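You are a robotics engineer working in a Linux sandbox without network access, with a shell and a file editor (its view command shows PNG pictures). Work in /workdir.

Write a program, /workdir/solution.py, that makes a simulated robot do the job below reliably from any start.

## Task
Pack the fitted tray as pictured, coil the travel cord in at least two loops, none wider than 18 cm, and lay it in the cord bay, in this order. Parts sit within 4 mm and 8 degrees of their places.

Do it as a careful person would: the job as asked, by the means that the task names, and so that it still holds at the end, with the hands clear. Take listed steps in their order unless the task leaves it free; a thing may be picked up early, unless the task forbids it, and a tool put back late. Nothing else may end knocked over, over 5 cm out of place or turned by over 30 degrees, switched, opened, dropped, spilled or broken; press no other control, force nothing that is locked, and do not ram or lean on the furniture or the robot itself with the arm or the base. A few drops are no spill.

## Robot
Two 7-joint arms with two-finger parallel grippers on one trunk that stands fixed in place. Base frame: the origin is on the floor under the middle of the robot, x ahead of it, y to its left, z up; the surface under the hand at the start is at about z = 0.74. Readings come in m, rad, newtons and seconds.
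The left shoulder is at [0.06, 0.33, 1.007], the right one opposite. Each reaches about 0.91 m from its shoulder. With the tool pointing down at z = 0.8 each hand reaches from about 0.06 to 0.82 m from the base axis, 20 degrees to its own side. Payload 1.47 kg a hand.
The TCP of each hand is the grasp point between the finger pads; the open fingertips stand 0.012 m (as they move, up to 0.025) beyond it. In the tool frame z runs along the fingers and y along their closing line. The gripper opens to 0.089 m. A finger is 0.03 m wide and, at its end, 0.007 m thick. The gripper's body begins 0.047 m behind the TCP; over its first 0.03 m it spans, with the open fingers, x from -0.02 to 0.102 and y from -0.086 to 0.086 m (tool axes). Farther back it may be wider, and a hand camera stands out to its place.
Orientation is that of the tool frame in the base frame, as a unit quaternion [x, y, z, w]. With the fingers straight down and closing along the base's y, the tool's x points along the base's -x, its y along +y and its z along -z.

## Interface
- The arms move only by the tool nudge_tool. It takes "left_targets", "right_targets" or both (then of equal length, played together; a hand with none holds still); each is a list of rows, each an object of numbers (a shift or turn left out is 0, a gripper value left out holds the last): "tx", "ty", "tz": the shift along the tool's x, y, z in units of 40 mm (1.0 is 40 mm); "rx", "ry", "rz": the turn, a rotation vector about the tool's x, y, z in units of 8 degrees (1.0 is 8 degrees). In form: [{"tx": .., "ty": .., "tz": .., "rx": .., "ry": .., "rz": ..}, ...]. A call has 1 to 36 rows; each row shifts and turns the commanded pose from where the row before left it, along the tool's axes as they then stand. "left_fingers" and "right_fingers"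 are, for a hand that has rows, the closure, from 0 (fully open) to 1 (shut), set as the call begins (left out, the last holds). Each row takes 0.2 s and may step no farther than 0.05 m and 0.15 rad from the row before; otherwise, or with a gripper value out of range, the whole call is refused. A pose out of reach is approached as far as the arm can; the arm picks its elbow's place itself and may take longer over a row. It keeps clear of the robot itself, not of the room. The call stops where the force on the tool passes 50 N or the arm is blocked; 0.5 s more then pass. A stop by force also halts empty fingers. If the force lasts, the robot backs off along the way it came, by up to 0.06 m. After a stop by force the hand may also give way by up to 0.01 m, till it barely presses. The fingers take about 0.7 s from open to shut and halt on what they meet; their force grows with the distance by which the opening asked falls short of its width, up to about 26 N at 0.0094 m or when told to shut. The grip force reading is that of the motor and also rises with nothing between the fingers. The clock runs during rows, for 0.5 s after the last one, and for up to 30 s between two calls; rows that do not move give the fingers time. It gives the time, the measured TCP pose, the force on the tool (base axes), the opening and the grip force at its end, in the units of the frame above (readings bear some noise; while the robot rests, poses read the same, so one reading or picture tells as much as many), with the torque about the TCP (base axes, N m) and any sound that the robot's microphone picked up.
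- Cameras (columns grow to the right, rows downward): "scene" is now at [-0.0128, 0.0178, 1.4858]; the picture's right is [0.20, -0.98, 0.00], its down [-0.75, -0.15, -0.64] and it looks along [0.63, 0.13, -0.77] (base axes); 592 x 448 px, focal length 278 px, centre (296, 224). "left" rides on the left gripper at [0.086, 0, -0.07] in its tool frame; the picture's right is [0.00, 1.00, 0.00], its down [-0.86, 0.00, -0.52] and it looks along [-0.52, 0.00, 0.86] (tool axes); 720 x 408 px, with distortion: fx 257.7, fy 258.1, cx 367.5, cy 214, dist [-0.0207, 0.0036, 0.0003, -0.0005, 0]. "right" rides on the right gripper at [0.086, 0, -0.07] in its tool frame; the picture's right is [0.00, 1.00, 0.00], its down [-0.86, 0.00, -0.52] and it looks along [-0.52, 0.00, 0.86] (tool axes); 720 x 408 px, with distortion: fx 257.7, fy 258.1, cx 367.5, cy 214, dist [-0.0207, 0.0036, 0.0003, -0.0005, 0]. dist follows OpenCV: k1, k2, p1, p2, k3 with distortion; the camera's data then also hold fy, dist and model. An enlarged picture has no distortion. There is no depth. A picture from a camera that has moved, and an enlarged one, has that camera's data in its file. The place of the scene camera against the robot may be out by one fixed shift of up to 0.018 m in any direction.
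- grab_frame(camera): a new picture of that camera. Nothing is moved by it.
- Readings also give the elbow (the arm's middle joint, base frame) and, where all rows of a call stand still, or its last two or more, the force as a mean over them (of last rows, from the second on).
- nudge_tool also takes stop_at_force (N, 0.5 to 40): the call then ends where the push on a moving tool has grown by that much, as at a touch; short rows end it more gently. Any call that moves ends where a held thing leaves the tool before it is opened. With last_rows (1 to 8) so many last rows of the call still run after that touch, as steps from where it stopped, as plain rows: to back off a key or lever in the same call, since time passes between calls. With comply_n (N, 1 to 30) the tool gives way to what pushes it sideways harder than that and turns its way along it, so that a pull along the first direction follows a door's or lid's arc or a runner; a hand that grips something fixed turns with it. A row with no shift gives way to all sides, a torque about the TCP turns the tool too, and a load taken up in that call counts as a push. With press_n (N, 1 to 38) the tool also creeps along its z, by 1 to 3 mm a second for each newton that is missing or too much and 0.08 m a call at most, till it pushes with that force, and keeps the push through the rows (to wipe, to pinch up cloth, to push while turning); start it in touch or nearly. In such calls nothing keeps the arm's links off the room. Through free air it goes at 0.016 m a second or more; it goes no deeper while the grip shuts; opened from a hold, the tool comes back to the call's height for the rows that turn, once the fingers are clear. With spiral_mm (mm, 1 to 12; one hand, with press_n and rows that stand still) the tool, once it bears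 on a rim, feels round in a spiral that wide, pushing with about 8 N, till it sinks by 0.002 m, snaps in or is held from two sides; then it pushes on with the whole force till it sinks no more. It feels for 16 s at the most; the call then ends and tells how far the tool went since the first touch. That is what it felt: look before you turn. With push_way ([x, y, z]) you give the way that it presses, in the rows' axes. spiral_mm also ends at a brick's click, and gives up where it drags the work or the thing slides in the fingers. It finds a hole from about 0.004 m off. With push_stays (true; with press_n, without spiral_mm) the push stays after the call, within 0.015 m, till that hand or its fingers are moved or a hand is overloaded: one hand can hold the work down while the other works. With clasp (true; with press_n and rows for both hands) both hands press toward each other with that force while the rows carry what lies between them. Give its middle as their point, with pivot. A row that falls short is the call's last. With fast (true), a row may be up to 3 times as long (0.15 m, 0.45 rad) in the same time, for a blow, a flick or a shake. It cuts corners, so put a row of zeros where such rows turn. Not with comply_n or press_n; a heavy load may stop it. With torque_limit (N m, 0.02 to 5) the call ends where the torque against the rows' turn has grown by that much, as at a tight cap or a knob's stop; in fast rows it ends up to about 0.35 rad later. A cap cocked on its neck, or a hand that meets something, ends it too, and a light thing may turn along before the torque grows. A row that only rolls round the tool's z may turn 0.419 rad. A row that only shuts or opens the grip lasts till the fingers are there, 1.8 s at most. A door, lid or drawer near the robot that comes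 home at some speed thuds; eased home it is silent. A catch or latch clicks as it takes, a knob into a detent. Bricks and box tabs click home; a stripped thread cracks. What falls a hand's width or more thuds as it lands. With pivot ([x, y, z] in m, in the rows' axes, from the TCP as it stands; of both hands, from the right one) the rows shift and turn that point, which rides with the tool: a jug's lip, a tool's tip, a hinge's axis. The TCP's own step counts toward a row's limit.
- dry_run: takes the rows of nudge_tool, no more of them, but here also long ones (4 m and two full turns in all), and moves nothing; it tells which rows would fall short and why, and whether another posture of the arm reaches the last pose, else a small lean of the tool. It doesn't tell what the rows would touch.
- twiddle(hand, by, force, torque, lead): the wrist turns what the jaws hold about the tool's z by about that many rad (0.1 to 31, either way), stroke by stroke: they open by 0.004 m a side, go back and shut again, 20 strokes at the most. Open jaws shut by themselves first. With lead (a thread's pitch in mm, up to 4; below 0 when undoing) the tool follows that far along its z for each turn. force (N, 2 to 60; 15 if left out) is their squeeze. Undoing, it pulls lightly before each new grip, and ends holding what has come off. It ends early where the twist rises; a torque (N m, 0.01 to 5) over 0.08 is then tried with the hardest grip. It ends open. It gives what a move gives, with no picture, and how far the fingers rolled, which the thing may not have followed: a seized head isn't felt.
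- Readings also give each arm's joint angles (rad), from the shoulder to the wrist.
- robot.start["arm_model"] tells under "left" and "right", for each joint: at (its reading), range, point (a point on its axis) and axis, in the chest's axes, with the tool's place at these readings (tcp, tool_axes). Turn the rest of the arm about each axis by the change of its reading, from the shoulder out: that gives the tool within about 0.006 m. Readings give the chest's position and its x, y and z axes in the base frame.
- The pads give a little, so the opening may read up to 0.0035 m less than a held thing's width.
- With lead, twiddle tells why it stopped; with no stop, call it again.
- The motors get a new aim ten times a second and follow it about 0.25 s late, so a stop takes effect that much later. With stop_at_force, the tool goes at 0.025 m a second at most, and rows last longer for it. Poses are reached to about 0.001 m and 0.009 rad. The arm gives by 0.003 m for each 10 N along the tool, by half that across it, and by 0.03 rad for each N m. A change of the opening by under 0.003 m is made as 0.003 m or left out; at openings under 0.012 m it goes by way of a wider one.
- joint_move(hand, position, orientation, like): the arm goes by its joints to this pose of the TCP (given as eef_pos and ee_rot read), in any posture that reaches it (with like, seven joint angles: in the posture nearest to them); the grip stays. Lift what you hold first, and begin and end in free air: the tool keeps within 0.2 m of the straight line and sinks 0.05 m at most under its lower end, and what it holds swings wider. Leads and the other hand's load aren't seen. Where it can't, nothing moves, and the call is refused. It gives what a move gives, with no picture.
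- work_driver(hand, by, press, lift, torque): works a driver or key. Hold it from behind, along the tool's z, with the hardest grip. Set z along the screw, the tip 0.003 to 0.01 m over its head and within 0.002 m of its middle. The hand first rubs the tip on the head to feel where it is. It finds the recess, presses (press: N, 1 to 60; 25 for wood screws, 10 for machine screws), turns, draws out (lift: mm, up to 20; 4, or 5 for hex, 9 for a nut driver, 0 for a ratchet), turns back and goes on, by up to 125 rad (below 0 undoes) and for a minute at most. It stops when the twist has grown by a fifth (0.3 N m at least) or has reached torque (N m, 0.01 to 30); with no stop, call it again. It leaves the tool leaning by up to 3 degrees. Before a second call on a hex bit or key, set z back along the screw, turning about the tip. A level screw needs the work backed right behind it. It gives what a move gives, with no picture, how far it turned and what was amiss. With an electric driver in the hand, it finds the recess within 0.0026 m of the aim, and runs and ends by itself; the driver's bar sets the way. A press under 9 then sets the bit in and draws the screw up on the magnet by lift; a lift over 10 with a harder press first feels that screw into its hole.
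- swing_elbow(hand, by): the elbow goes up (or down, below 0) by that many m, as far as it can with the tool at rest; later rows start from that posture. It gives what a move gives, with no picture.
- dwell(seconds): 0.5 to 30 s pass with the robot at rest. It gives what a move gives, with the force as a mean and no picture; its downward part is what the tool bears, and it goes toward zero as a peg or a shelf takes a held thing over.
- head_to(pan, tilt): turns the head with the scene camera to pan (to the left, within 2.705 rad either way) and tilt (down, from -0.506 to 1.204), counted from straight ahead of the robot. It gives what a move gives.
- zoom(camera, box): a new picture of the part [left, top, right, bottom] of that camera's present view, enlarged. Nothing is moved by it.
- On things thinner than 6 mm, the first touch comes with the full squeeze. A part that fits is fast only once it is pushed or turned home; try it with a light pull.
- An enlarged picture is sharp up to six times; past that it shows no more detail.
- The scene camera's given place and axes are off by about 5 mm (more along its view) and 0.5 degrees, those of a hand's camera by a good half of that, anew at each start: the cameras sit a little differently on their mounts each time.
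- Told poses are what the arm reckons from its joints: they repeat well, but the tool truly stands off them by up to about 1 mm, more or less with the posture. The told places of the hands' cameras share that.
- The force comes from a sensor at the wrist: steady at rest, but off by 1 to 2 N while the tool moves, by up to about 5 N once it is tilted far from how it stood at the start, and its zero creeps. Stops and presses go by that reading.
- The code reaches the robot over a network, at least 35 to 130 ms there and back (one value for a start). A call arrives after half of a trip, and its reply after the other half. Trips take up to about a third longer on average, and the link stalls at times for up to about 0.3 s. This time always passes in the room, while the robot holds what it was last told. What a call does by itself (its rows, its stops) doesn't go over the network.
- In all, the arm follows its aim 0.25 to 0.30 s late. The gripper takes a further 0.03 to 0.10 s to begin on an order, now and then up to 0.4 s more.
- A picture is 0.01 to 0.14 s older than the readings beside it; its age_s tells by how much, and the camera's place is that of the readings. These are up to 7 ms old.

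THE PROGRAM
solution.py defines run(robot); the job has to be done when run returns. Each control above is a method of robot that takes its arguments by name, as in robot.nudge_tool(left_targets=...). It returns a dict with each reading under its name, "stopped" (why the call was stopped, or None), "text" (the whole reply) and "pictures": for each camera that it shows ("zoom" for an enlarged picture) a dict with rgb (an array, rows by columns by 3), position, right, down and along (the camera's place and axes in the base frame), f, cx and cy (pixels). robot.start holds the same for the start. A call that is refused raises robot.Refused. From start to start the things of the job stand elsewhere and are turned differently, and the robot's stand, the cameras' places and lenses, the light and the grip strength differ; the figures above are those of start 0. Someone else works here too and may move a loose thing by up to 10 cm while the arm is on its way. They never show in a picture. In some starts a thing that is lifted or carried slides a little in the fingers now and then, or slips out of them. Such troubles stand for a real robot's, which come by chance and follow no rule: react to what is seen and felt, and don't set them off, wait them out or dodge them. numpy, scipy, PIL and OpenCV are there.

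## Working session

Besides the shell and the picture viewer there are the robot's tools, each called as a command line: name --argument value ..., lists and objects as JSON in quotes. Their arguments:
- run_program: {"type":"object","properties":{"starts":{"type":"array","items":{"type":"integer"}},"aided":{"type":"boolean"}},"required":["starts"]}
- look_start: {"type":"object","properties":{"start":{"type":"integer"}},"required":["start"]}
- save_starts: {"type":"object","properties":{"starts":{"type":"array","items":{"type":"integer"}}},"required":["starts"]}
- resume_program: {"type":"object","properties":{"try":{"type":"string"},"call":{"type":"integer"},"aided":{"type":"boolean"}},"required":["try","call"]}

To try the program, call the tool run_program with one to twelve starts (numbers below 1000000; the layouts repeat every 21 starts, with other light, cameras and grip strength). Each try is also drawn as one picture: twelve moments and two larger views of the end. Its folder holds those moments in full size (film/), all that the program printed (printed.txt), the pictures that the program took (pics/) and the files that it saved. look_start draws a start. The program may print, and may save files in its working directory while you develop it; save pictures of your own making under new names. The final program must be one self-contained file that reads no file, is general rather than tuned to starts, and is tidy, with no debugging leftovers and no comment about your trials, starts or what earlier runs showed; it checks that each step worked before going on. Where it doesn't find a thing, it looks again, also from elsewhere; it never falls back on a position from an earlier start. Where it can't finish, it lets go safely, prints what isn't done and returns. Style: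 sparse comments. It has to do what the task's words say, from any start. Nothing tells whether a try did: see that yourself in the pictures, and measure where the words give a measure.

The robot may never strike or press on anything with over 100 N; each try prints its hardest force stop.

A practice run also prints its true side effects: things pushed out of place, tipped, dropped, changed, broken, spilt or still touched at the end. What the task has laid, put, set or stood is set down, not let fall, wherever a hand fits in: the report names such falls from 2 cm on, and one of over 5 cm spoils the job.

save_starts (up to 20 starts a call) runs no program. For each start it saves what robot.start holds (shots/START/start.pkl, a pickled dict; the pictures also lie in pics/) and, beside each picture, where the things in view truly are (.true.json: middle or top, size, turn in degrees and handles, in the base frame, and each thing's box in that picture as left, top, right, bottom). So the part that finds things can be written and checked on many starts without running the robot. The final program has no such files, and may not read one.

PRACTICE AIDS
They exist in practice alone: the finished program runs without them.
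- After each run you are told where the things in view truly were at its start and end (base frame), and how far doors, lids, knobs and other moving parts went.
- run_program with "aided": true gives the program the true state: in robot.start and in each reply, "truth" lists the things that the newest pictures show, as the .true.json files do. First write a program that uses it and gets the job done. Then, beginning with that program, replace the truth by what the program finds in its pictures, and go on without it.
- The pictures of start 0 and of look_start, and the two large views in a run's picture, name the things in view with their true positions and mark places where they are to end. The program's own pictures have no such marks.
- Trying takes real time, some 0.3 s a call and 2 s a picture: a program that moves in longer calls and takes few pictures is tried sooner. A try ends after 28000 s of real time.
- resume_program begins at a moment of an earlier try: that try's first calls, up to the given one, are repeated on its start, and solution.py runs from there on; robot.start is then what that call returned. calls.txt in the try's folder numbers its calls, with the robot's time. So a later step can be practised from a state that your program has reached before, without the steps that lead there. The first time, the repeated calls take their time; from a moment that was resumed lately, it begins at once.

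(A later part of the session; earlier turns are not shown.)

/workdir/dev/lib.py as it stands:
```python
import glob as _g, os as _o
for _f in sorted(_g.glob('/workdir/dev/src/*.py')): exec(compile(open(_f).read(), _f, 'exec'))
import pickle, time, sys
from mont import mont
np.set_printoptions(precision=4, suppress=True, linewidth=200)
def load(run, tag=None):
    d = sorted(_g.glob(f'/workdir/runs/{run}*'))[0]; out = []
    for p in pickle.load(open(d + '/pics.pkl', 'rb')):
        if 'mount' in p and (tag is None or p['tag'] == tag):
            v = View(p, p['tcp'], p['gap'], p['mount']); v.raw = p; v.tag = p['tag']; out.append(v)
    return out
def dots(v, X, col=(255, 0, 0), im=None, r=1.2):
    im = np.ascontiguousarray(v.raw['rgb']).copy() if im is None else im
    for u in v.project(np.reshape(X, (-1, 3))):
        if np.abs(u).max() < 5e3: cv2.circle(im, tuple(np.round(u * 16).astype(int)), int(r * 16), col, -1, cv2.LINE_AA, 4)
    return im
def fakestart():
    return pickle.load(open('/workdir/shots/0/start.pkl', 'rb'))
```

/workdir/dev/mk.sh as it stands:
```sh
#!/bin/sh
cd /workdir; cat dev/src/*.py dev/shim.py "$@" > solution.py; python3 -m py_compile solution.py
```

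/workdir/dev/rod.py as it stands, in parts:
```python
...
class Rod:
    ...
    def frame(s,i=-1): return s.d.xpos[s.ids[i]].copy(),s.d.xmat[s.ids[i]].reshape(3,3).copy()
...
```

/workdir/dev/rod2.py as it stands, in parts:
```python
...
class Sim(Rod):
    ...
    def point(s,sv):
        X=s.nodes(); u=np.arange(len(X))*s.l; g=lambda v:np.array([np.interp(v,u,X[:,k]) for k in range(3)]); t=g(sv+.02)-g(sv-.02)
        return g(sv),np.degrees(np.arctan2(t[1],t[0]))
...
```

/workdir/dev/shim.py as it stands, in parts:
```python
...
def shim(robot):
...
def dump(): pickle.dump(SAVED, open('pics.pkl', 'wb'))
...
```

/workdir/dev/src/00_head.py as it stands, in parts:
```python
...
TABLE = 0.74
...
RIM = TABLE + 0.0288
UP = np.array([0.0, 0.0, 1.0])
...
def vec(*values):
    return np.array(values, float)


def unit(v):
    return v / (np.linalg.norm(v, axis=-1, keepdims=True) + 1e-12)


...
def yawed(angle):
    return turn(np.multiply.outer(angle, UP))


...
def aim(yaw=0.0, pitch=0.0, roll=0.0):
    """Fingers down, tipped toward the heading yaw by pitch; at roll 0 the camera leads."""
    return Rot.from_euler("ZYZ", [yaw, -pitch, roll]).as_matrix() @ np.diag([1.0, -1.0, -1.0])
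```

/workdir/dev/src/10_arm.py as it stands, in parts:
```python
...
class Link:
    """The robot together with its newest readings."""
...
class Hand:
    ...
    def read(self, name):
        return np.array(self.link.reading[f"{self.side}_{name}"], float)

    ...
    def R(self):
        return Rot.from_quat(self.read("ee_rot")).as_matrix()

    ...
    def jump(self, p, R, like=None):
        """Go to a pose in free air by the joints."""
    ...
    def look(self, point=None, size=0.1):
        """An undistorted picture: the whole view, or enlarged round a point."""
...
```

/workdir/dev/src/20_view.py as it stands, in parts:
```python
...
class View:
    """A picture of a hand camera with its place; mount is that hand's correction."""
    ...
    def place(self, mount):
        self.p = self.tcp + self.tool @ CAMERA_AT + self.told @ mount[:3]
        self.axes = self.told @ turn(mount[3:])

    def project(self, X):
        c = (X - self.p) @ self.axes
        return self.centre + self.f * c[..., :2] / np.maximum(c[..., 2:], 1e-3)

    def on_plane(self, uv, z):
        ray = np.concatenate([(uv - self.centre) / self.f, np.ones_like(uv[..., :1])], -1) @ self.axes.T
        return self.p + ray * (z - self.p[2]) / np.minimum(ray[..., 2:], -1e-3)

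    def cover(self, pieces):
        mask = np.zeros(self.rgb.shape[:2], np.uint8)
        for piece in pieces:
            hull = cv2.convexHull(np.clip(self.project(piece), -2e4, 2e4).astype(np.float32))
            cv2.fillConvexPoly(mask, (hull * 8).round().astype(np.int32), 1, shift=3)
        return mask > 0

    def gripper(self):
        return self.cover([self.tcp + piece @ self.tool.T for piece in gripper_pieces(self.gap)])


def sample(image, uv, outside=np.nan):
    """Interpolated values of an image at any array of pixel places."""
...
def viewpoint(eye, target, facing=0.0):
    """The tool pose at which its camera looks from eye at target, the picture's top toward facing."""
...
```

```bash
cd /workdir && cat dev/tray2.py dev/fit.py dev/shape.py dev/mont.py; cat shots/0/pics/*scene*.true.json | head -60
```

```text
from fit import *; from mont import mont
V=load('runs/005_start0','tray')
MC=np.array([[0,1,0],[-0.8565,0,-0.5161],[-0.5161,0,0.8565]]).T
def model(P,v):
    c=np.array([0.625,0.11,0.74]); a,b=P['half']; h=P['h'][0]; parts=[]
    for sx in (-1,1):
        parts.append(line(c+[sx*a,-b+.02,h],c+[sx*a,b-.02,h],[sx,0,0],2,40,sx*(v.p[0]-c[0])<a-0.01))
        parts.append(line(c+[-a+.02,sx*b,h],c+[a-.02,sx*b,h],[0,sx,0],2,30,sx*(v.p[1]-c[1])<b-0.01))
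    for k,n in (('noz',40),('spr',32),('dif',60)):
        x,y,z,ro,ri=P[k]
        parts.append(circle(c+[x,y,z],ro,1,n)); parts.append(circle(c+[x,y,z],ri,-1,n))
    x,y,z,a,b=P['ada']
    for sx in (-1,1):
        parts.append(line(c+[x+sx*a,y-b+.005,z],c+[x+sx*a,y+b-.005,z],[sx,0,0],1,10))
        parts.append(line(c+[x-a+.005,y+sx*b,z],c+[x+a-.005,y+sx*b,z],[0,sx,0],1,10))
    x0,x1,y0,y1,z=P['div']
    parts+= [line(c+[x0,-0.17,z],c+[x0,-0.02,z],[-1,0,0],1,20),line(c+[x1,-0.17,z],c+[x1,-0.02,z],[1,0,0],1,20),line(c+[-0.04,y0,z],c+[0.035,y0,z],[0,-1,0],1,12),line(c+[-0.04,y1,z],c+[0.035,y1,z],[0,1,0],1,12)]
    return cat(parts)
if __name__=='__main__':
  for mode in ('cam','tcp'):
    P=pickle.load(open('dev/P1.pkl','rb'))
    P.update(noz=[0.088,0.149,0.017,0.030,0.028],spr=[0.0875,0.028,0.017,0.019,0.017],dif=[0.0085,0.0475,0.017,0.045,0.043],ada=[0.0875,0.0845,0.017,0.0215,0.024],div=[0.043,0.047,-0.012,-0.008,0.025],off=[0,0],sh=[0,0,0],shr=[0,0,0])
    for v in V:
        v.cxy=getattr(v,'cxy',(v.cx,v.cy))
        if mode=='tcp': v.p0=v.tcp+v.R@[0.086,0,-0.07]; v.C0=v.R@Rot.from_matrix(MC).as_matrix()
    def su(P,v):
        v.set(P[v.hand]); v.cx,v.cy=v.cxy+P['off']; v.p=v.p+P['sh' if v.hand=='left' else 'shr']
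    P=fit(V,model,P,['noz','spr','dif','ada','div'],[2.5],su,verbose=False)
    P=fit(V,model,P,['left','right','h','half','noz','spr','dif','ada','div'],[2.5,2,2],su)
    print(mode,{k:(x*1000).round(2).tolist() for k,x in P.items()})
    pickle.dump(P,open(f'dev/P2{mode}.pkl','wb'))
    for v in V:
        Q=dict(P); Q['sh']=np.zeros(3); Q['shr']=np.zeros(3); k='sh' if v.hand=='left' else 'shr'
        Q=fit([v],model,Q,[k],[2,2],su,verbose=False); print((Q[k]*1000).round(2),end=' ')
    print()
import numpy as np, cv2, pickle
from scipy.spatial.transform import Rotation as Rot
from scipy.optimize import least_squares
from scipy.ndimage import map_coordinates
np.set_printoptions(precision=4, suppress=True, linewidth=200)
class View:
    def __init__(s, pic):
        s.__dict__.update(pic); s.rgbf = cv2.GaussianBlur(pic['rgb'].astype(np.float32), (0, 0), 0.8)
        s.C0 = np.array([pic['right'], pic['down'], pic['along']]).T; s.C0 = Rot.from_matrix(s.C0).as_matrix(); s.p0 = np.array(pic['position']); s.set(np.zeros(6))
    def set(s, c):
        s.p = s.p0 + s.C0 @ c[:3]; s.C = s.C0 @ Rot.from_rotvec(c[3:6]).as_matrix()
    def proj(s, X):
        c = (np.asarray(X) - s.p) @ s.C
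        return np.stack([s.cx - 0.5 + s.f * c[..., 0] / c[..., 2], s.cy - 0.5 + s.f * c[..., 1] / c[..., 2]], -1)
    def ray(s, uv):
        uv = np.asarray(uv, float); d = np.stack([(uv[..., 0] - s.cx + 0.5) / s.f, (uv[..., 1] - s.cy + 0.5) / s.f, np.ones(uv.shape[:-1])], -1) @ s.C.T
        return d / np.linalg.norm(d, axis=-1, keepdims=True)
    def onplane(s, uv, z):
        d = s.ray(uv); return s.p + d * ((z - s.p[2]) / d[..., 2:])
    def sample(s, uv):
        uv = uv.astype(np.float32); sh = uv.shape[:-1]; uv = uv.reshape(-1, sh[-1], 2)
        return cv2.remap(s.rgbf, uv[..., 0], uv[..., 1], cv2.INTER_LINEAR, borderMode=cv2.BORDER_CONSTANT, borderValue=(np.nan,) * 3).reshape(*sh, 3)
    def ortho(s, x0, x1, y0, y1, z, res):
        X, Y = np.meshgrid(np.arange(x1, x0, -res), np.arange(y1, y0, -res), indexing='ij')
        uv = s.proj(np.stack([X, Y, X * 0 + z], -1)).astype(np.float32)
        return cv2.remap(s.rgb, uv[..., 0], uv[..., 1], cv2.INTER_CUBIC)
def search(v, X, N, pol, reach, mingrad=2.0):
    """X points, N outward 3D directions; pol +1 inside brighter, -1 darker, 0 any, 2 inside warmer"""
    X, T = X
    uv = v.proj(X); t = v.proj(X + 1e-4 * T) - uv; t /= np.linalg.norm(t, axis=1)[:, None] + 1e-12
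    n = np.c_[t[:, 1], -t[:, 0]]; o = v.proj(X + 1e-4 * N) - uv; n *= np.sign((n * o).sum(1))[:, None]
    k = np.arange(-reach, reach + 0.01, 0.5)
    S = v.sample(uv[:, None] + k[None, :, None] * n[:, None])
    G = (S[:, :-2] - S[:, 2:]); g = G.mean(2)
    pol = np.broadcast_to(pol, len(X))[:, None]
    g = np.where(pol == 0, np.linalg.norm(G, axis=2) / 1.7, np.where(pol == 2, G[..., 0] - G[..., 2], g * pol))
    bad = np.isnan(g).any(1); g = np.nan_to_num(g)
    gw = g * np.exp(-0.5 * (k[1:-1] / reach) ** 2)
    i = np.clip(gw.argmax(1), 1, g.shape[1] - 2); r = np.arange(len(X))
    a, b, c = g[r, i - 1], g[r, i], g[r, i + 1]
    ok = (b > mingrad) & (b >= a) & (b >= c) & ~bad
    d = k[1:-1][i] + 0.5 * np.clip(0.5 * (a - c) / (a - 2 * b + c - 1e-9), -1, 1)
    return uv + d[:, None] * n, n, ok
def fit(views, model, P, free, reaches, setup=None, scale=0.5, verbose=True, mingrad=2.0):
    """P dict of arrays; model(P, v) -> X, T, N, pol, vis"""
    P = {k: np.atleast_1d(np.array(x, float)) for k, x in P.items()}
    def pack(): return np.concatenate([P[k] for k in free])
    def unpack(x):
        i = 0
        for k in free: P[k] = x[i:i + len(P[k])].copy(); i += len(P[k])
        if setup:
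            for v in views: setup(P, v)
    for reach in reaches:
        x0 = pack(); unpack(x0); M = []
        for v in views:
            X, T, N, pol, vis = model(P, v); m, n, ok = search(v, (X, T), N, pol, reach, mingrad); M.append((m, n, ok & vis))
        def res(x):
            unpack(x)
            return np.concatenate([((v.proj(model(P, v)[0]) - m) * n).sum(1)[ok] for v, (m, n, ok) in zip(views, M)] + [(x - x0) * 30])
        r = least_squares(res, x0, loss='cauchy', f_scale=max(scale, reach / 6), x_scale=0.001, max_nfev=12, diff_step=None); unpack(r.x)
        if verbose: print('reach', reach, 'n', len(r.fun), 'med', np.median(np.abs(r.fun)).round(3), 'inl', (np.abs(r.fun) < 1).mean().round(2))
    return P
def draw(v, X, vis=None, k=1, col=(255, 0, 0)):
    im = cv2.resize(v.rgb, None, fx=k, fy=k, interpolation=cv2.INTER_CUBIC)
    uv = v.proj(X if vis is None else X[vis])
    for u in (uv + 0.5) * k - 0.5:
        if np.all(np.abs(u) < 1e4): cv2.circle(im, tuple(np.round(u * 16).astype(int)), 12, col, -1, cv2.LINE_AA, 4)
    return im
def cat(parts):
    out = []
    for i in range(5):
        out.append(np.concatenate([np.broadcast_to(p[i], (len(p[0]), 3) if i < 3 else len(p[0])) for p in parts]))
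    return out
def line(a, b, N, pol, n=10, vis=True):
    a, b = np.array(a, float), np.array(b, float); t = (np.arange(n) + 0.5)[:, None] / n
    return a + t * (b - a), (b - a) / np.linalg.norm(b - a), np.array(N, float), pol, vis
def circle(c, r, pol, n=48, a0=0, a1=2 * np.pi):
    a = a0 + (a1 - a0) * (np.arange(n) + 0.5) / n; N = np.c_[np.cos(a), np.sin(a), 0 * a]
    return [np.array(c) + r * N, np.c_[-N[:, 1], N[:, 0], 0 * a], N, pol, np.ones(n, bool)]
def load(d, tag=None):
    return [View(p) for p in pickle.load(open(d + '/pics.pkl', 'rb')) if tag is None or p['tag'].startswith(tag)]
from fit import *; from mont import mont
MC=Rot.from_matrix(np.array([[0,1,0],[-0.8565,0,-0.5161],[-0.5161,0,0.8565]]).T).as_matrix()
CAL={'left':np.array([-2.0,0.8,-8.1,0.7,-0.3,2.3])/1000,'right':np.array([-3.2,-0.4,3.5,-0.3,-0.9,-4.3])/1000}
def loadc(d,tag=None,cal=CAL):
    V=load(d,tag)
    for v in V:
        if v.hand=='scene': continue
        v.R=v.C0@MC.T; v.p0=v.tcp+v.R@[0.086,0,-0.07]; v.set(cal[v.hand])
    return V
def ring(z,a,b=None,e=2.0,n=48,c=(0,0)):
    t=np.arange(n)*2*np.pi/n; b=a if b is None else b
    return np.c_[c[0]+a*np.sign(np.cos(t))*np.abs(np.cos(t))**(2/e),c[1]+b*np.sign(np.sin(t))*np.abs(np.sin(t))**(2/e),np.full(n,z)]
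def loft(rings): return [np.r_[a,b] for a,b in zip(rings,rings[1:])]
def outline(v,pieces,step,free=0):
    H=[]
    for V in pieces:
        uv=v.proj(V); a=cv2.convexHull(uv.astype(np.float32),returnPoints=False)[:,0]; b=np.roll(a,-1)
        d=uv[b]-uv[a]; L=np.linalg.norm(d,axis=1)+1e-9; n=np.c_[d[:,1],-d[:,0]]/L[:,None]
        H.append((uv,a,b,L,n))
    out=[];off=0
    for i,(uv,a,b,L,n) in enumerate(H):
        c=np.r_[0,np.cumsum(L)]; s=np.arange(step/2,c[-1],step); k=np.searchsorted(c,s)-1; t=(s-c[k])/L[k]
        p=uv[a[k]]*(1-t[:,None])+uv[b[k]]*t[:,None]; ok=np.ones(len(p),bool)
        if i<len(H)-free:
          for j,(u2,a2,b2,L2,n2) in enumerate(H):
            if j!=i: ok&=((p+0.6*n[k])@n2.T-(u2[a2]*n2).sum(1)).max(1)>0
        out.append((off+a[k][ok],off+b[k][ok],t[ok],n[k][ok])); off+=len(uv)
    return [np.concatenate(x) for x in zip(*out)]
def search2(v,uv,n,reach,mingrad=2):
    k=np.arange(-reach,reach+.01,.5); S=v.sample(uv[:,None]+k[None,:,None]*n[:,None])
    g=np.linalg.norm(S[:,2:]-S[:,:-2],axis=2)/1.7; bad=np.isnan(g).any(1); g=np.nan_to_num(g)
    i=np.clip((g*np.exp(-.5*(k[1:-1]/reach)**2)).argmax(1),1,g.shape[1]-2); r=np.arange(len(uv))
    a,b,c=g[r,i-1],g[r,i],g[r,i+1]; ok=(b>mingrad)&(b>=a)&(b>=c)&~bad
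    d=k[1:-1][i]+.5*np.clip(.5*(a-c)/(a-2*b+c-1e-9),-1,1)
    return uv+d[:,None]*n,ok
def sfit(views,build,P,free,reaches,nfree=0,step=5,reg=100):
    P={k:np.atleast_1d(np.array(x,float)) for k,x in P.items()}
    def unpack(x):
        i=0
        for k in free: P[k]=x[i:i+len(P[k])].copy(); i+=len(P[k])
    for reach in reaches:
        x0=np.concatenate([P[k] for k in free]); M=[]
        for j,v in enumerate(views):
            pc=build(P,j); W=np.concatenate(pc); a,b,t,n=outline(v,pc,step,nfree); t=t[:,None]
            m,ok=search2(v,v.proj(W[a]*(1-t)+W[b]*t),n,reach); M.append((a[ok],b[ok],t[ok],n[ok],m[ok]))
        def res(x):
            unpack(x); o=[]
            for j,(v,(a,b,t,n,m)) in enumerate(zip(views,M)):
                W=np.concatenate(build(P,j)); o.append(((v.proj(W[a]*(1-t)+W[b]*t)-m)*n).sum(1))
            return np.concatenate(o+[(x-x0)*reg])
        r=least_squares(res,x0,loss='cauchy',f_scale=max(.5,reach/6),x_scale=.001,max_nfev=8); unpack(r.x)
    print('n',len(r.fun),'med',np.median(np.abs(r.fun)).round(3),'inl',(np.abs(r.fun)<1).mean().round(2))
    return P
def show(views,build,P,nfree=0):
    ims=[]
    for j,v in enumerate(views):
        pc=build(P,j); W=np.concatenate(pc); a,b,t,n=outline(v,pc,6,nfree); t=t[:,None]
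        ims.append(draw(v,W[a]*(1-t)+W[b]*t,col=(0,255,0)))
    return ims
def pr(P): print({k:(x*1000).round(2).tolist() for k,x in P.items()})
def Rz(a): return Rot.from_euler('z',a).as_matrix()
import sys,pickle,cv2,numpy as np
def mont(ims,cols,out='/tmp/a.png',size=None):
    h=max(i.shape[0] for i in ims); w=max(i.shape[1] for i in ims)
    ims=[cv2.copyMakeBorder(np.ascontiguousarray(i),0,h-i.shape[0],0,w-i.shape[1],cv2.BORDER_CONSTANT) for i in ims]
    if size: ims=[cv2.resize(i,(size,int(h*size/w)),interpolation=cv2.INTER_AREA) for i in ims]
    while len(ims)%cols: ims.append(ims[0]*0)
    cv2.imwrite(out,np.vstack([np.hstack(ims[i:i+cols]) for i in range(0,len(ims),cols)])[...,::-1])
if __name__=='__main__':
    P=pickle.load(open(sys.argv[1]+'/pics.pkl','rb'))
    sel=eval(sys.argv[2]); 
    if isinstance(sel,str): sel=[i for i,p in enumerate(P) if p['tag'].startswith(sel)]
    print([(i,P[i]['tag']) for i in sel])
    mont([P[i]['rgb'] for i in sel],int(sys.argv[3]),size=int(sys.argv[4]) if len(sys.argv)>4 else None)
{"time_s": 0.0, "things": [{"name": "blue travel dryer", "centre": [0.731, 0.453, 0.761], "size": [0.174, 0.072, 0.162], "yaw": -92.0, "tilt": 98, "foot_top_z": [0.694, 0.827], "box": [201, 165, 244, 201]}, {"name": "diffuser bowl", "centre": [0.6, -0.26, 0.768], "size": [0.08, 0.08, 0.056], "yaw": -70.0, "tilt": 0, "foot_top_z": [0.74, 0.796], "box": [404, 227, 430, 253]}, {"name": "styling nozzle", "centre": [0.854, -0.149, 0.767], "size": [0.056, 0.051, 0.054], "yaw": 129.0, "tilt": 0, "foot_top_z": [0.74, 0.794], "box": [376, 176, 392, 193]}, {"name": "plug adapter", "centre": [0.645, -0.136, 0.76], "size": [0.038, 0.032, 0.04], "yaw": -63.0, "tilt": 0, "foot_top_z": [0.74, 0.78], "box": [372, 217, 388, 232]}, {"name": "heat spray", "centre":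 [0.748, -0.352, 0.775], "size": [0.028, 0.028, 0.07], "yaw": 129.0, "tilt": 0, "foot_top_z": [0.74, 0.81]}, {"name": "round brush", "centre": [0.758, -0.195, 0.755], "size": [0.15, 0.032, 0.032], "yaw": -85.0, "tilt": 15, "foot_top_z": [0.736, 0.775], "box": [375, 201, 408, 208]}, {"name": "heat spray cap", "centre": [0.511, -0.308, 0.752], "size": [0.028, 0.028, 0.024], "yaw": -66.0, "tilt": 0, "foot_top_z": [0.74, 0.764], "box": [429, 261, 441, 273]}, {"name": "travel cord", "centre": [0.511, 0.258, 0.743], "corners": [[0.465, -0.19, 0.746], [0.465, -0.19, 0.746], [0.569, 0.518, 0.742], [0.493, 0.525, 0.742]], "top_z": 0.748, "box": [184, 199, 395, 275]}, {"name": "cord bay", "top": [0.586, 0.012, 0.745], "size": [0.168, 0.16], "yaw": -90.0}, {"name": "travel dryer plug", "centre": [0.465, -0.223, 0.748], "size": [0.034, 0.018, 0.069], "yaw": -180.0, "tilt": 94, "foot_top_z": [0.736, 0.761], "box": [395, 271, 419, 282]}, {"name": "lint filter", "centre": [0.5, -0.44, 0.749], "size": [0.049, 0.049, 0.018], "yaw": -90.0, "tilt": 0, "foot_top_z": [0.74, 0.758], "box": [470, 272, 488, 287]}, {"name": "motor carrier", "centre": [0.6, -0.43, 0.752], "size": [0.061, 0.061, 0.024], "yaw": -90.0, "tilt": 0, "foot_top_z": [0.74, 0.764], "box": [460, 243, 480, 259]}, {"name": "fitted tray", "centre": [0.625, 0.11, 0.762], "size": [0.376, 0.25, 0.043], "yaw": -90.0, "tilt": 0, "foot_top_z": [0.74, 0.783], "box": [248, 188, 364, 258]}, {"name": "filter cap", "centre": [0.5, -0.53, 0.752], "size": [0.057, 0.057, 0.024], "yaw": -90.0, "tilt": 0, "foot_top_z": [0.74, 0.764], "box": [500, 273, 525, 293]}, {"name": "mica sleeve", "centre": [0.7, -0.44, 0.771], "size": [0.048, 0.048, 0.062], "yaw": -90.0, "tilt": 0, "foot_top_z": [0.74, 0.802], "box": [459, 215, 483, 235]}]}
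```

View /workdir/start0/pics/000_scene.png

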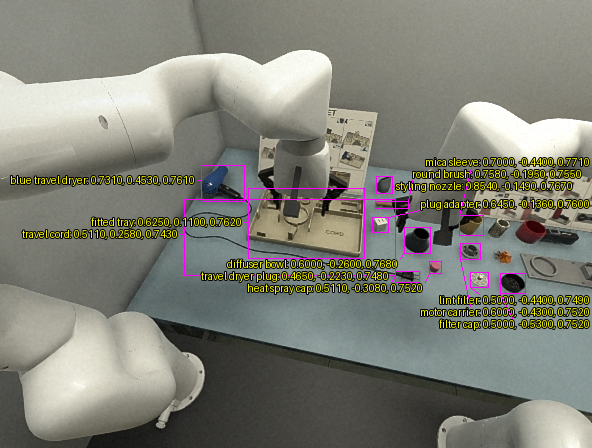

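```bash
cd /workdir && cat > dev/layouts.py <<'E'
import json,glob,pickle,numpy as np
names=['fitted tray','diffuser bowl','styling nozzle','plug adapter','heat spray','heat spray cap','round brush','blue travel dryer','travel dryer plug']
def truth(s):
    T={}
    for f in glob.glob(f'/workdir/shots/{s}/pics/*.true.json'):
        for t in json.load(open(f))['things']: T[t['name']]=t
    return T
if __name__=='__main__':
  for s in range(20):
    T=truth(s); st=pickle.load(open(f'shots/{s}/start.pkl','rb'))
    print(s,' '.join('%s(%.3f,%.3f,%d)'%(n.split()[-1][:4],*T[n]['centre'][:2],T[n]['yaw']) if n in T else '-' for n in names), st['left_eef_pos'],st['right_eef_pos'])
  print(st.keys())
  print({k:v for k,v in truth(3).items() if k not in names})
E
python3 dev/layouts.py
```

```text
0 tray(0.625,0.110,-90) bowl(0.600,-0.260,-70) nozz(0.854,-0.149,129) adap(0.645,-0.136,-63) spra(0.748,-0.352,129) cap(0.511,-0.308,-66) brus(0.758,-0.195,-85) drye(0.731,0.453,-92) plug(0.465,-0.223,-180) [0.3794, 0.0953, 1.0783] [0.4267, -0.1776, 1.0095]
1 tray(0.625,0.110,-90) bowl(0.622,-0.186,-131) nozz(0.857,-0.168,81) adap(0.474,-0.304,-165) spra(0.680,-0.355,-170) cap(0.633,-0.273,91) brus(0.755,-0.218,-90) drye(0.731,0.453,-92) plug(0.464,-0.223,-180) [0.4928, 0.1175, 1.0232] [0.5493, -0.3509, 1.0289]
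2 tray(0.625,0.060,-90) bowl(0.557,-0.265,-88) nozz(0.661,-0.195,-99) adap(0.889,-0.184,78) spra(0.707,-0.405,-59) cap(0.797,-0.196,58) brus(0.737,-0.246,-88) drye(0.731,0.403,-92) - [0.431, 0.1687, 1.0048] [0.3172, -0.6371, 1.0333]
3 tray(0.675,0.060,-90) bowl(0.731,-0.362,95) nozz(0.595,-0.205,-115) adap(0.934,-0.312,179) spra(0.594,-0.291,-167) cap(0.565,-0.367,139) brus(0.814,-0.281,-91) drye(0.781,0.403,-92) - [0.4483, 0.114, 0.9935] [0.3109, -0.6422, 1.0484]
4 tray(0.675,0.060,-90) bowl(0.880,-0.361,-34) nozz(0.568,-0.386,-30) adap(0.682,-0.306,-17) spra(0.744,-0.415,-62) cap(0.588,-0.256,-99) brus(0.748,-0.270,-91) drye(0.781,0.403,-92) - [0.388, 0.051, 1.0523] [0.299, -0.6515, 1.0447]
5 tray(0.675,0.060,-90) bowl(0.768,-0.321,85) nozz(0.672,-0.244,-92) adap(0.589,-0.185,-22) spra(0.655,-0.326,130) cap(0.419,-0.399,-164) brus(0.869,-0.265,-75) drye(0.781,0.403,-92) plug(0.515,-0.273,-180) [0.4551, 0.0841, 1.0213] [0.3693, -0.2789, 1.0747]
6 tray(0.625,0.110,-90) bowl(0.549,-0.151,-70) nozz(0.921,-0.183,-130) adap(0.396,-0.276,6) spra(0.603,-0.252,179) cap(0.623,-0.361,-149) brus(0.754,-0.233,-89) drye(0.731,0.453,-92) plug(0.465,-0.223,-180) [0.4385, 0.1481, 1.0231] [0.4753, -0.2857, 1.0045]
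7 tray(0.625,0.110,-90) bowl(0.670,-0.222,-88) nozz(0.897,-0.210,29) adap(0.424,-0.366,-84) spra(0.534,-0.162,-32) cap(0.403,-0.157,-163) brus(0.768,-0.198,-91) drye(0.731,0.453,-92) plug(0.465,-0.223,-180) [0.4445, 0.1313, 0.9945] [0.5653, -0.221, 0.982]
8 - bowl(0.659,-0.245,88) nozz(0.829,-0.227,167) adap(0.547,-0.178,-80) spra(0.556,-0.372,-35) cap(0.727,-0.390,15) brus(0.759,-0.255,-90) drye(0.731,0.403,-92) plug(0.465,-0.273,-180) [0.3828, 0.0796, 1.0606] [0.5312, -0.3279, 0.9787]
9 tray(0.625,0.060,-90) bowl(0.861,-0.263,-149) nozz(0.675,-0.192,-114) adap(0.529,-0.220,-123) spra(0.624,-0.301,94) cap(0.651,-0.375,-50) brus(0.764,-0.264,-88) drye(0.731,0.403,-92) plug(0.465,-0.273,-180) [0.3836, 0.0808, 1.0758] [0.4115, -0.211, 1.0705]
10 tray(0.625,0.110,-90) bowl(0.618,-0.211,171) nozz(0.914,-0.169,-166) adap(0.529,-0.276,6) spra(0.369,-0.210,-81) cap(0.544,-0.343,-55) brus(0.736,-0.207,-87) drye(0.731,0.453,-92) plug(0.465,-0.223,-180) [0.4361, 0.1537, 1.0282] [0.3961, -0.2398, 1.0754]
11 tray(0.675,0.060,-90) bowl(0.634,-0.249,3) nozz(0.747,-0.175,-87) adap(0.902,-0.194,40) spra(0.497,-0.353,-110) cap(0.689,-0.367,-67) brus(0.817,-0.302,-101) drye(0.781,0.403,-92) plug(0.515,-0.273,-180) [0.4557, 0.0802, 1.0285] [0.4291, -0.3137, 1.0455]
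12 tray(0.625,0.060,-90) bowl(0.620,-0.274,-87) nozz(0.833,-0.231,-122) adap(0.457,-0.399,71) spra(0.573,-0.383,20) cap(0.662,-0.194,82) brus(0.759,-0.227,-92) drye(0.731,0.403,-92) plug(0.465,-0.273,-180) [0.4509, 0.1026, 1.0147] [0.3829, -0.2604, 1.0874]
13 tray(0.625,0.110,-90) bowl(0.659,-0.323,82) nozz(0.655,-0.201,-118) adap(0.413,-0.319,-8) spra(0.530,-0.355,98) cap(0.845,-0.186,-34) brus(0.738,-0.179,-89) drye(0.731,0.453,-92) - [0.4349, 0.1585, 0.9999] [0.3333, -0.6231, 1.0237]
14 tray(0.625,0.110,-90) bowl(0.697,-0.241,-95) nozz(0.570,-0.201,-123) adap(0.551,-0.282,26) spra(0.802,-0.305,33) cap(0.688,-0.364,-52) brus(0.858,-0.176,-58) drye(0.731,0.453,-92) plug(0.465,-0.223,-180) [0.441, 0.1408, 1.0605] [0.3986, -0.2355, 1.0373]
15 tray(0.625,0.110,-90) bowl(0.602,-0.184,-93) nozz(0.875,-0.156,63) adap(0.458,-0.357,-66) spra(0.676,-0.380,6) cap(0.601,-0.287,-93) brus(0.753,-0.204,-97) drye(0.731,0.453,-92) - [0.3741, 0.1177, 1.0708] [0.3286, -0.6272, 0.9817]
16 tray(0.625,0.060,-90) bowl(0.849,-0.205,-71) nozz(0.407,-0.372,-173) adap(0.572,-0.270,-60) spra(0.680,-0.224,29) cap(0.812,-0.332,171) brus(0.759,-0.255,-90) drye(0.731,0.403,-92) plug(0.465,-0.273,-180) [0.3837, 0.0796, 1.0714] [0.4616, -0.3317, 1.0416]
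17 tray(0.625,0.110,-90) bowl(0.651,-0.207,-57) nozz(0.547,-0.264,-78) adap(0.860,-0.163,63) spra(0.807,-0.328,-85) cap(0.518,-0.379,-129) brus(0.749,-0.199,-89) drye(0.731,0.453,-92) plug(0.465,-0.223,-180) [0.4507, 0.1027, 1.0027] [0.5623, -0.2619, 0.9922]
18 tray(0.625,0.060,-90) bowl(0.864,-0.241,-20) nozz(0.707,-0.404,-14) adap(0.602,-0.345,-95) spra(0.657,-0.293,-138) cap(0.499,-0.358,-131) brus(0.741,-0.271,-81) drye(0.731,0.403,-92) - [0.3876, 0.0514, 1.0872] [0.2957, -0.6535, 1.0483]
19 tray(0.675,0.060,-90) bowl(0.713,-0.306,-70) nozz(0.658,-0.203,-78) adap(0.882,-0.173,-18) spra(0.595,-0.349,21) cap(0.754,-0.433,81) brus(0.830,-0.287,-105) drye(0.781,0.403,-92) plug(0.515,-0.273,-180) [0.4534, 0.0907, 0.9852] [0.305, -0.6468, 1.0008]
dict_keys(['stopped', 'text', 'time', 'left_eef_pos', 'left_ee_rot', 'left_wrist_force', 'left_ft_torque', 'left_finger_gap', 'left_gripper_force', 'left_joint angles', 'left_elbow', 'right_eef_pos', 'right_ee_rot', 'right_wrist_force', 'right_ft_torque', 'right_finger_gap', 'right_gripper_force', 'right_joint angles', 'right_elbow', 'chest position', 'chest axes', 'head pan, tilt', 'pictures', 'arm_model'])
{'travel cord': {'name': 'travel cord', 'centre': [0.561, 0.208, 0.743], 'corners': [[0.515, -0.24, 0.746], [0.515, -0.24, 0.746], [0.619, 0.468, 0.742], [0.543, 0.475, 0.742]], 'top_z': 0.748, 'box': [108, 185, 617, 291]}, 'cord bay': {'name': 'cord bay', 'top': [0.636, -0.038, 0.745], 'size': [0.168, 0.16], 'yaw': -90.0}, 'filter cap': {'name': 'filter cap', 'centre': [0.55, -0.58, 0.752], 'size': [0.057, 0.057, 0.024], 'yaw': -90.0, 'tilt': 0, 'foot_top_z': [0.74, 0.764]}, 'lint filter': {'name': 'lint filter', 'centre': [0.55, -0.49, 0.749], 'size': [0.049, 0.049, 0.018], 'yaw': -90.0, 'tilt': 0, 'foot_top_z': [0.74, 0.758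]}}
```

```bash
cd /workdir && cat > dev/src/30_fit.py <<'E'
# ---------------------------------------------------------------- fitting models to edges

def find_edges(image, uv, normals, reach, falling=False):
    """Distance along each normal to the nearest clear edge (bright to dark if falling), else NaN."""
    steps = np.arange(-reach - 1, reach + 1.1, 0.5)
    profile = sample(image, uv[:, None] + steps[:, None] * normals[:, None])
    slope = profile[:, :-2] - profile[:, 2:]
    slope = slope if falling else np.linalg.norm(slope, axis=2) / 1.7
    hidden, slope = np.isnan(slope).any(1), np.nan_to_num(slope)
    peaks = np.where((slope[:, 1:-1] >= slope[:, :-2]) & (slope[:, 1:-1] >= slope[:, 2:]), slope[:, 1:-1], 0)
    i = (np.sqrt(peaks.clip(0)) * np.exp(-0.5 * (steps[2:-2] / reach) ** 2)).argmax(1)
    a, b, c = (slope[np.arange(len(uv)), i + k] for k in range(3))
    offset = steps[i + 2] + 0.25 * np.clip((a - c) / (a - 2 * b + c - 1e-9), -1, 1)
    return np.where((peaks[np.arange(len(uv)), i] > 2) & ~hidden, offset, np.nan)


def settle(guess, spread, gather, reaches):
    """Robust fit; gather(x, reach) finds edges and gives their distances as a function of x.

    Gives the parameters and the share of the visible edge points that agree with them."""
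    guess, spread = np.array(guess, float), np.array(spread, float)
    x, error = guess, np.zeros(0)
    for reach in reaches:
        distances = gather(x, reach)
        error = distances(x)
        J = np.array([distances(x + 1e-5 * e) - error for e in np.eye(len(x))]).T / 1e-5
        found, step = ~np.isnan(error), np.zeros(len(x))
        J, r = J[found], error[found]
        for scale in np.geomspace(reach, max(0.5, reach / 6), 6):
            w = 0.3 / (1 + ((r + J @ step) / scale) ** 2) / max(1, reach / 3) ** 2
            step = -np.linalg.solve((J.T * w) @ J + np.diag(spread ** -2), J.T @ (w * r) + (x - guess) / spread ** 2)
        x = x + step
        error[found] += J @ step
    return x, (np.abs(error) < 1.2).sum() / max(len(error), 30)


def masked(view, pieces=(), channel=slice(None)):
    """The picture with the gripper and these pieces blanked out."""
    image = view.rgb[..., channel].copy()
    image[view.gripper() | view.cover(pieces)] = np.nan
    return image


E
cat > dev/src/35_tray.py <<'E'
# ---------------------------------------------------------------- the tray

TRAY_HALF = vec(0.125, 0.188)
RING_TOP = TABLE + 0.0175
RINGS = {"nozzle": (0.090, 0.150, 0.0282), "spray": (0.090, 0.028, 0.0167), "diffuser": (0.010, 0.048, 0.0427)}
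RING_WALL = 0.0024


def tray_edges(eye, inner):
    """Points on the tray's level edges, and their bright-to-dark directions, in its own frame."""
    edges = []

    def line(a, b, z, way):
        points = np.linspace([*a, z], [*b, z], int(np.linalg.norm(np.subtract(a, b)) / 0.006))
        edges.append(np.c_[points, np.tile([*way, 0], (len(points), 1))])

    for way in vec([1, 0], [-1, 0], [0, 1], [0, -1]):
        side = way[::-1] * (TRAY_HALF - 0.015)
        z = RIM if eye[:2] @ way < np.abs(way) @ TRAY_HALF else TABLE
        line(way * TRAY_HALF - side, way * TRAY_HALF + side, z, way)
        if inner:
            middle, side = vec(0.090, 0.085) + way * [0.0211, 0.0242], way[::-1] * 0.017
            line(middle - side, middle + side, RING_TOP, way)
    if inner:
        for sign in (-1, 1):
            line((0.0452 + sign * 0.0018, -0.17), (0.0452 + sign * 0.0018, -0.02), RIM, (sign, 0))
            line((-0.045, -0.0102 + sign * 0.0018), (0.035, -0.0102 + sign * 0.0018), RIM, (0, sign))
        for x, y, radius in RINGS.values():
            ways = yawed(np.arange(0, 2 * np.pi, 0.005 / radius))[:, :, 0]
            edges.append(np.c_[vec(x, y, RING_TOP) + radius * ways, -ways])
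            edges.append(np.c_[vec(x, y, RING_TOP) + (radius + RING_WALL) * ways, ways])
    return np.split(np.concatenate(edges), 2, axis=1)


def from_tray(tray, points):
    return points @ yawed(tray[2]).T + [tray[0], tray[1], 0]


def to_tray(tray, points):
    return (points - [tray[0], tray[1], 0]) @ yawed(tray[2])


def spot_tray(view):
    """Rough pose (x, y, yaw) of the warm rectangle on the cool table, or None."""
    step = 0.004
    image = masked(view) + 4
    warmth = np.log(image[..., 0] / image[..., 2])
    middle = view.on_plane(view.centre, TABLE) * [1, 1, 0]
    grid = np.mgrid[-100:101, -125:126, 0:1][..., 0].transpose(1, 2, 0) * step + UP * (TABLE + 0.015)
    a, b = np.round(2 * TRAY_HALF / step / 2).astype(int)
    best = (0.08, None)
    for yaw in np.radians(np.arange(-20, 21, 4)):
        points = middle + grid @ yawed(yaw).T
        flat = sample(warmth, view.project(points))
        known = np.isfinite(flat).astype(np.float32)

        def mean(top, bottom, left, right):
            kernel = np.zeros((2 * a + 13, 2 * b + 13), np.float32)
            kernel[top:bottom, left:right] = 1
            total, count = (cv2.filter2D(m, -1, kernel, borderType=cv2.BORDER_CONSTANT)
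                            for m in (np.nan_to_num(flat), known))
            return np.where(count > 0.25 * kernel.sum(), total / (count + 1), np.nan)

        steps = [mean(6, 12, 6, -6) - mean(0, 6, 6, -6), mean(6, -6, 6, 12) - mean(6, -6, 0, 6),
                 mean(6, -6, -12, -6) - mean(6, -6, -6, None)]
        score = np.nan_to_num(np.prod(np.clip(steps, 0, None), 0) ** (1 / 3))
        i = np.unravel_index(score.argmax(), score.shape)
        if score[i] > best[0]:
            best = (score[i], vec(*points[i][:2], yaw))
    return best[1]


def fit_tray(views, tray, hidden=(), hands=None, reaches=(9, 5, 3, 2, 1.5)):
    """The tray's pose from its edges; with hands (one for each view) their camera mounts are fitted too."""
    images = [masked(view, hidden, 0) for view in views]
    owners = list(dict.fromkeys(hands or []))

    def mount(x):
        for view, hand in zip(views, hands or []):
            view.place(x[3 + 6 * owners.index(hand):][:6])

    def gather(x, reach):
        mount(x)
        marks = []
        for view, image in zip(views, images):
            points, ways = tray_edges(to_tray(x, view.p), reach < 4)
            uv, out, on = (view.project(from_tray(x, points + 1e-4 * d)) for d in (0, ways, np.cross(ways, UP)))
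            normals = unit(on - uv)[:, ::-1] * [1, -1]
            normals *= np.sign((normals * (out - uv)).sum(1))[:, None]
            seen = np.isfinite(sample(image, uv))
            uv, normals = uv[seen], normals[seen]
            offsets = find_edges(image, uv, normals, reach * max(1, view.scale(from_tray(x, UP * RIM)) / 800), True)
            marks.append((points[seen], uv + offsets[:, None] * normals, normals))

        def distances(y):
            mount(y)
            return np.concatenate([((view.project(from_tray(y, points)) - uv) * normals).sum(1)
                                   for view, (points, uv, normals) in zip(views, marks)])
        return distances

    x, share = settle(np.concatenate([tray] + [hand.mount for hand in owners]),
                      [0.02, 0.02, 0.05] + [0.004, 0.004, 0.005, 0.006, 0.006, 0.006] * len(owners), gather, reaches)
    mount(x)
    for i, hand in enumerate(owners):
        hand.mount = x[3 + 6 * i:][:6]
    return x[:3], share


E
python3 - <<'E'
import re
p='/workdir/dev/src/20_view.py'; s=open(p).read()
s=s.replace('''    def on_plane(self''','''    def scale(self, X):
        """Pixels per metre at this point."""
        return self.f / np.linalg.norm(X - self.p)

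    def on_plane(self''')
open(p,'w').write(s)
E
cat > dev/e_survey.py <<'E'
def run(robot):
    shim(robot); link = Link(robot); L, R = Hand(link, 'left'), Hand(link, 'right')
    import json
    try:
        TAG[0] = 'L'
        R.jump(vec(.35, -.4, 1.05), aim(0))
        L.jump(*viewpoint(vec(.55, .09, 1.17), vec(.58, .09, .74), 0)); v = L.look(); tray = spot_tray(v); print('spot', tray)
        tray, sh = fit_tray([v], tray); print(tray, sh)
        VL = [v]; c = vec(tray[0], tray[1], .74)
        for e, t, f in (((-.06, .05, .27), (-.02, .02, 0), -100), ((-.06, -.06, .27), (-.02, -.02, 0), 70)):
            L.jump(*viewpoint(c + e, c + t, np.radians(f))); VL.append(L.look()); print(L.read('joint angles'), L.read('elbow'))
        TAG[0] = 'D'
        for e, t, f in (((-.05, .2, .3), (.05, .35, 0), 30), ((.1, .25, .3), (.08, .35, 0), 20)):
            L.jump(*viewpoint(c + e, c + t, np.radians(f))); L.look(); print(L.read('joint angles'), L.read('elbow'))
        L.jump(vec(.45, c[1] + .24, 1.1), aim(0))
        TAG[0] = 'R'; VR = []
        for e, t, f in (((-.06, -.05, .27), (-.02, -.02, 0), 100), ((-.1, -.02, .3), (-.05, -.02, 0), 0), ((-.08, -.12, .3), (-.03, -.1, 0), -70)):
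            R.jump(*viewpoint(c + e, c + t, np.radians(f))); VR.append(R.look())
        tray, sh = fit_tray(VL + VR, tray, hands=[L] * 3 + [R] * 3); print(tray, sh, L.mount * 1000, R.mount * 1000)
        TAG[0] = 'P'
        for e, t, f in (((-.18, -.37, .33), (-.16, -.37, 0), 0), ((.14, -.34, .33), (.16, -.34, 0), 0), ((-.02, -.55, .35), (-.0, -.42, 0), 90), ((0, -.22, .35), (0, -.32, 0), -90)):
            R.jump(*viewpoint(c + e, c + t, np.radians(f))); R.look()
        T = {}
        for cam in ('right', 'scene'):
            for t in robot.grab_frame(camera=cam).get('truth', []): T[t['name']] = t
        json.dump(T, open('truth.json', 'w'))
    finally: dump()
E
cat > dev/t_spot.py <<'E'
from lib import *
from layouts import truth
for s in range(20):
    st=pickle.load(open(f'shots/{s}/start.pkl','rb')); p=st['pictures']['left']
    v=View(p,np.array(st['left_eef_pos']),.0889,np.zeros(6)); t=time.time(); x=spot_tray(v); t=time.time()-t
    print(s,x,fit_tray([v],x) if x is not None else '',truth(s).get('fitted tray',{}).get('centre'),round(t,2))
E
python3 dev/t_spot.py; tail -2 /tmp/fit3.log
```

```text
0 [0.6234 0.1161 0.    ] (array([0.6388, 0.116 , 0.0011]), np.float64(0.41286307053941906)) [0.625, 0.11, 0.762] 0.57
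1 [0.6239 0.1056 0.    ] (array([0.6236, 0.1077, 0.0019]), np.float64(0.7184265010351967)) [0.625, 0.11, 0.762] 0.44
2 [0.6276 0.0566 0.    ] (array([0.6425, 0.0585, 0.0039]), np.float64(0.432183908045977)) [0.625, 0.06, 0.762] 0.56
3 [0.6779 0.0582 0.0698] (array([0.6815, 0.058 , 0.0012]), np.float64(0.6955555555555556)) [0.675, 0.06, 0.762] 0.52
4 [0.6737 0.0582 0.    ] (array([ 0.6754,  0.0594, -0.0064]), np.float64(0.6561844863731656)) [0.675, 0.06, 0.762] 0.54
5 [0.6738 0.0599 0.    ] (array([0.682 , 0.0596, 0.0025]), np.float64(0.7644539614561028)) [0.675, 0.06, 0.762] 0.62
6 [0.6211 0.1082 0.    ] (array([ 0.6251,  0.1088, -0.0008]), np.float64(0.7965738758029979)) [0.625, 0.11, 0.762] 0.5
7 [0.6266 0.1075 0.    ] (array([0.6352, 0.1101, 0.0339]), np.float64(0.3477272727272727)) [0.625, 0.11, 0.762] 0.61
8 [0.6208 0.0556 0.    ] (array([ 0.625 ,  0.0577, -0.0029]), np.float64(0.7703549060542797)) None 0.51
9 [0.619  0.0571 0.    ] (array([0.635, 0.063, 0.002]), np.float64(0.35403726708074534)) [0.625, 0.06, 0.762] 0.51
10 [0.622  0.1101 0.    ] (array([0.6232, 0.1091, 0.0019]), np.float64(0.7290322580645161)) [0.625, 0.11, 0.762] 0.53
11 [0.6713 0.0622 0.0698] (array([0.6831, 0.0625, 0.0549]), np.float64(0.4310722100656455)) [0.675, 0.06, 0.762] 0.57
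12 [0.6248 0.0587 0.    ] (array([0.6364, 0.0628, 0.0017]), np.float64(0.3913978494623656)) [0.625, 0.06, 0.762] 0.55
13 [0.6243 0.1106 0.    ] (array([0.6276, 0.1135, 0.0023]), np.float64(0.8278867102396514)) [0.625, 0.11, 0.762] 0.62
14 [0.6226 0.1089 0.    ] (array([0.6338, 0.1105, 0.0052]), np.float64(0.48232848232848236)) [0.625, 0.11, 0.762] 0.69
15 [0.6264 0.1012 0.    ] (array([ 0.6356,  0.1051, -0.0064]), np.float64(0.5343035343035343)) [0.625, 0.11, 0.762] 0.54
16 [0.6275 0.0604 0.    ] (array([0.6421, 0.0626, 0.0068]), np.float64(0.5031185031185031)) [0.625, 0.06, 0.762] 0.38
17 [0.6252 0.1111 0.    ] (array([0.6388, 0.1102, 0.0019]), np.float64(0.4847775175644028)) [0.625, 0.11, 0.762] 0.38
18 [0.6256 0.0593 0.    ] (array([0.6399, 0.0574, 0.0038]), np.float64(0.46825396825396826)) [0.625, 0.06, 0.762] 0.39
19 [0.6736 0.0591 0.    ] (array([0.6805, 0.0598, 0.0024]), np.float64(0.6681922196796338)) [0.675, 0.06, 0.762] 0.39
16 6.01 6.54 s 0.55 [-1.956, 0.36, -0.371, -0.832, -0.549, -3.938, -0.073, -0.257, -0.088, -0.002, -4.081, 1.005, 0.193, -4.055, -0.004, -0.005]
17 5.61 6.11 s 0.52 [-1.977, 0.357, -0.455, -0.802, -0.49, -4.058, -0.052, -0.246, -0.109, -0.004, -4.088, 1.007, 0.19, -3.985, -0.003, -0.006]
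```

```bash
cd /workdir && python3 - <<'E'
p='/workdir/dev/src/35_tray.py'; s=open(p).read()
s=s.replace("z = RIM if eye[:2] @ way < np.abs(way) @ TRAY_HALF else TABLE","z = RIM if inner or eye[:2] @ way < np.abs(way) @ TRAY_HALF else TABLE")
s=s.replace("images = [masked(view, hidden, 0) for view in views]","images = [masked(view, hidden) for view in views]")
s=s.replace("""            points, ways = tray_edges(to_tray(x, view.p), reach < 4)
""","""            image = image[..., 0].copy() if reach < 4 else 100 * warmth(image)
            points, ways = tray_edges(to_tray(x, view.p), reach < 4)
""")
s=s.replace("""    image = masked(view) + 4
    warmth = np.log(image[..., 0] / image[..., 2])
""","""    image = warmth(masked(view))
""").replace("sample(warmth, view","sample(image, view")
s=s.replace('''def spot_tray''','''def warmth(image):
    return np.log((image[..., 0] + 4) / (image[..., 2] + 4))


def spot_tray''')
open(p,'w').write(s)
p='/workdir/dev/src/30_fit.py'; s=open(p).read()
s=s.replace("def masked(view, pieces=(), channel=slice(None)):","def masked(view, pieces=()):").replace("view.rgb[..., channel].copy()","view.rgb.copy()")
open(p,'w').write(s)
E
python3 dev/t_spot.py; dev/mk.sh dev/e_survey.py
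```

```text
0 [0.6234 0.1161 0.    ] (array([ 0.622 ,  0.1129, -0.0038]), np.float64(0.6838842975206612)) [0.625, 0.11, 0.762] 0.58
1 [0.6239 0.1056 0.    ] (array([0.6221, 0.1077, 0.0011]), np.float64(0.8074534161490683)) [0.625, 0.11, 0.762] 0.43
2 [0.6276 0.0566 0.    ] (array([0.6279, 0.0586, 0.0017]), np.float64(0.8009153318077803)) [0.625, 0.06, 0.762] 0.46
3 [0.6779 0.0582 0.0698] (array([0.6789, 0.0579, 0.0011]), np.float64(0.7472283813747228)) [0.675, 0.06, 0.762] 0.63
4 [0.6737 0.0582 0.    ] (array([ 0.6752,  0.0594, -0.0037]), np.float64(0.7819706498951782)) [0.675, 0.06, 0.762] 0.4
5 [0.6738 0.0599 0.    ] (array([0.6804, 0.0596, 0.0016]), np.float64(0.8162393162393162)) [0.675, 0.06, 0.762] 0.44
6 [0.6211 0.1082 0.    ] (array([ 0.6245,  0.1088, -0.0003]), np.float64(0.9186295503211992)) [0.625, 0.11, 0.762] 0.48
7 [0.6266 0.1075 0.    ] (array([ 0.626 ,  0.1096, -0.0034]), np.float64(0.8314606741573034)) [0.625, 0.11, 0.762] 0.47
8 [0.6208 0.0556 0.    ] (array([ 0.6239,  0.0577, -0.003 ]), np.float64(0.8705636743215032)) None 0.54
9 [0.619  0.0571 0.    ] (array([ 0.622 ,  0.0618, -0.0133]), np.float64(0.4927835051546392)) [0.625, 0.06, 0.762] 0.49
10 [0.622  0.1101 0.    ] (array([0.624 , 0.1091, 0.0029]), np.float64(0.853763440860215)) [0.625, 0.11, 0.762] 0.52
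11 [0.6713 0.0622 0.0698] (array([0.6745, 0.0602, 0.0083]), np.float64(0.847457627118644)) [0.675, 0.06, 0.762] 0.51
12 [0.6248 0.0587 0.    ] (array([0.6254, 0.0628, 0.0013]), np.float64(0.6688172043010753)) [0.625, 0.06, 0.762] 0.51
13 [0.6243 0.1106 0.    ] (array([0.6262, 0.1135, 0.0008]), np.float64(0.9172113289760349)) [0.625, 0.11, 0.762] 0.51
14 [0.6226 0.1089 0.    ] (array([0.6221, 0.1104, 0.008 ]), np.float64(0.9090909090909091)) [0.625, 0.11, 0.762] 0.55
15 [0.6264 0.1012 0.    ] (array([0.6318, 0.1043, 0.0203]), np.float64(0.7297297297297297)) [0.625, 0.11, 0.762] 0.54
16 [0.6275 0.0604 0.    ] (array([0.6269, 0.0624, 0.0061]), np.float64(0.7267080745341615)) [0.625, 0.06, 0.762] 0.5
17 [0.6252 0.1111 0.    ] (array([0.6255, 0.11  , 0.0027]), np.float64(0.8744186046511628)) [0.625, 0.11, 0.762] 0.52
18 [0.6256 0.0593 0.    ] (array([0.6277, 0.0572, 0.0088]), np.float64(0.753968253968254)) [0.625, 0.06, 0.762] 0.59
19 [0.6736 0.0591 0.    ] (array([0.6783, 0.0598, 0.0031]), np.float64(0.8123569794050344)) [0.675, 0.06, 0.762] 0.58
```

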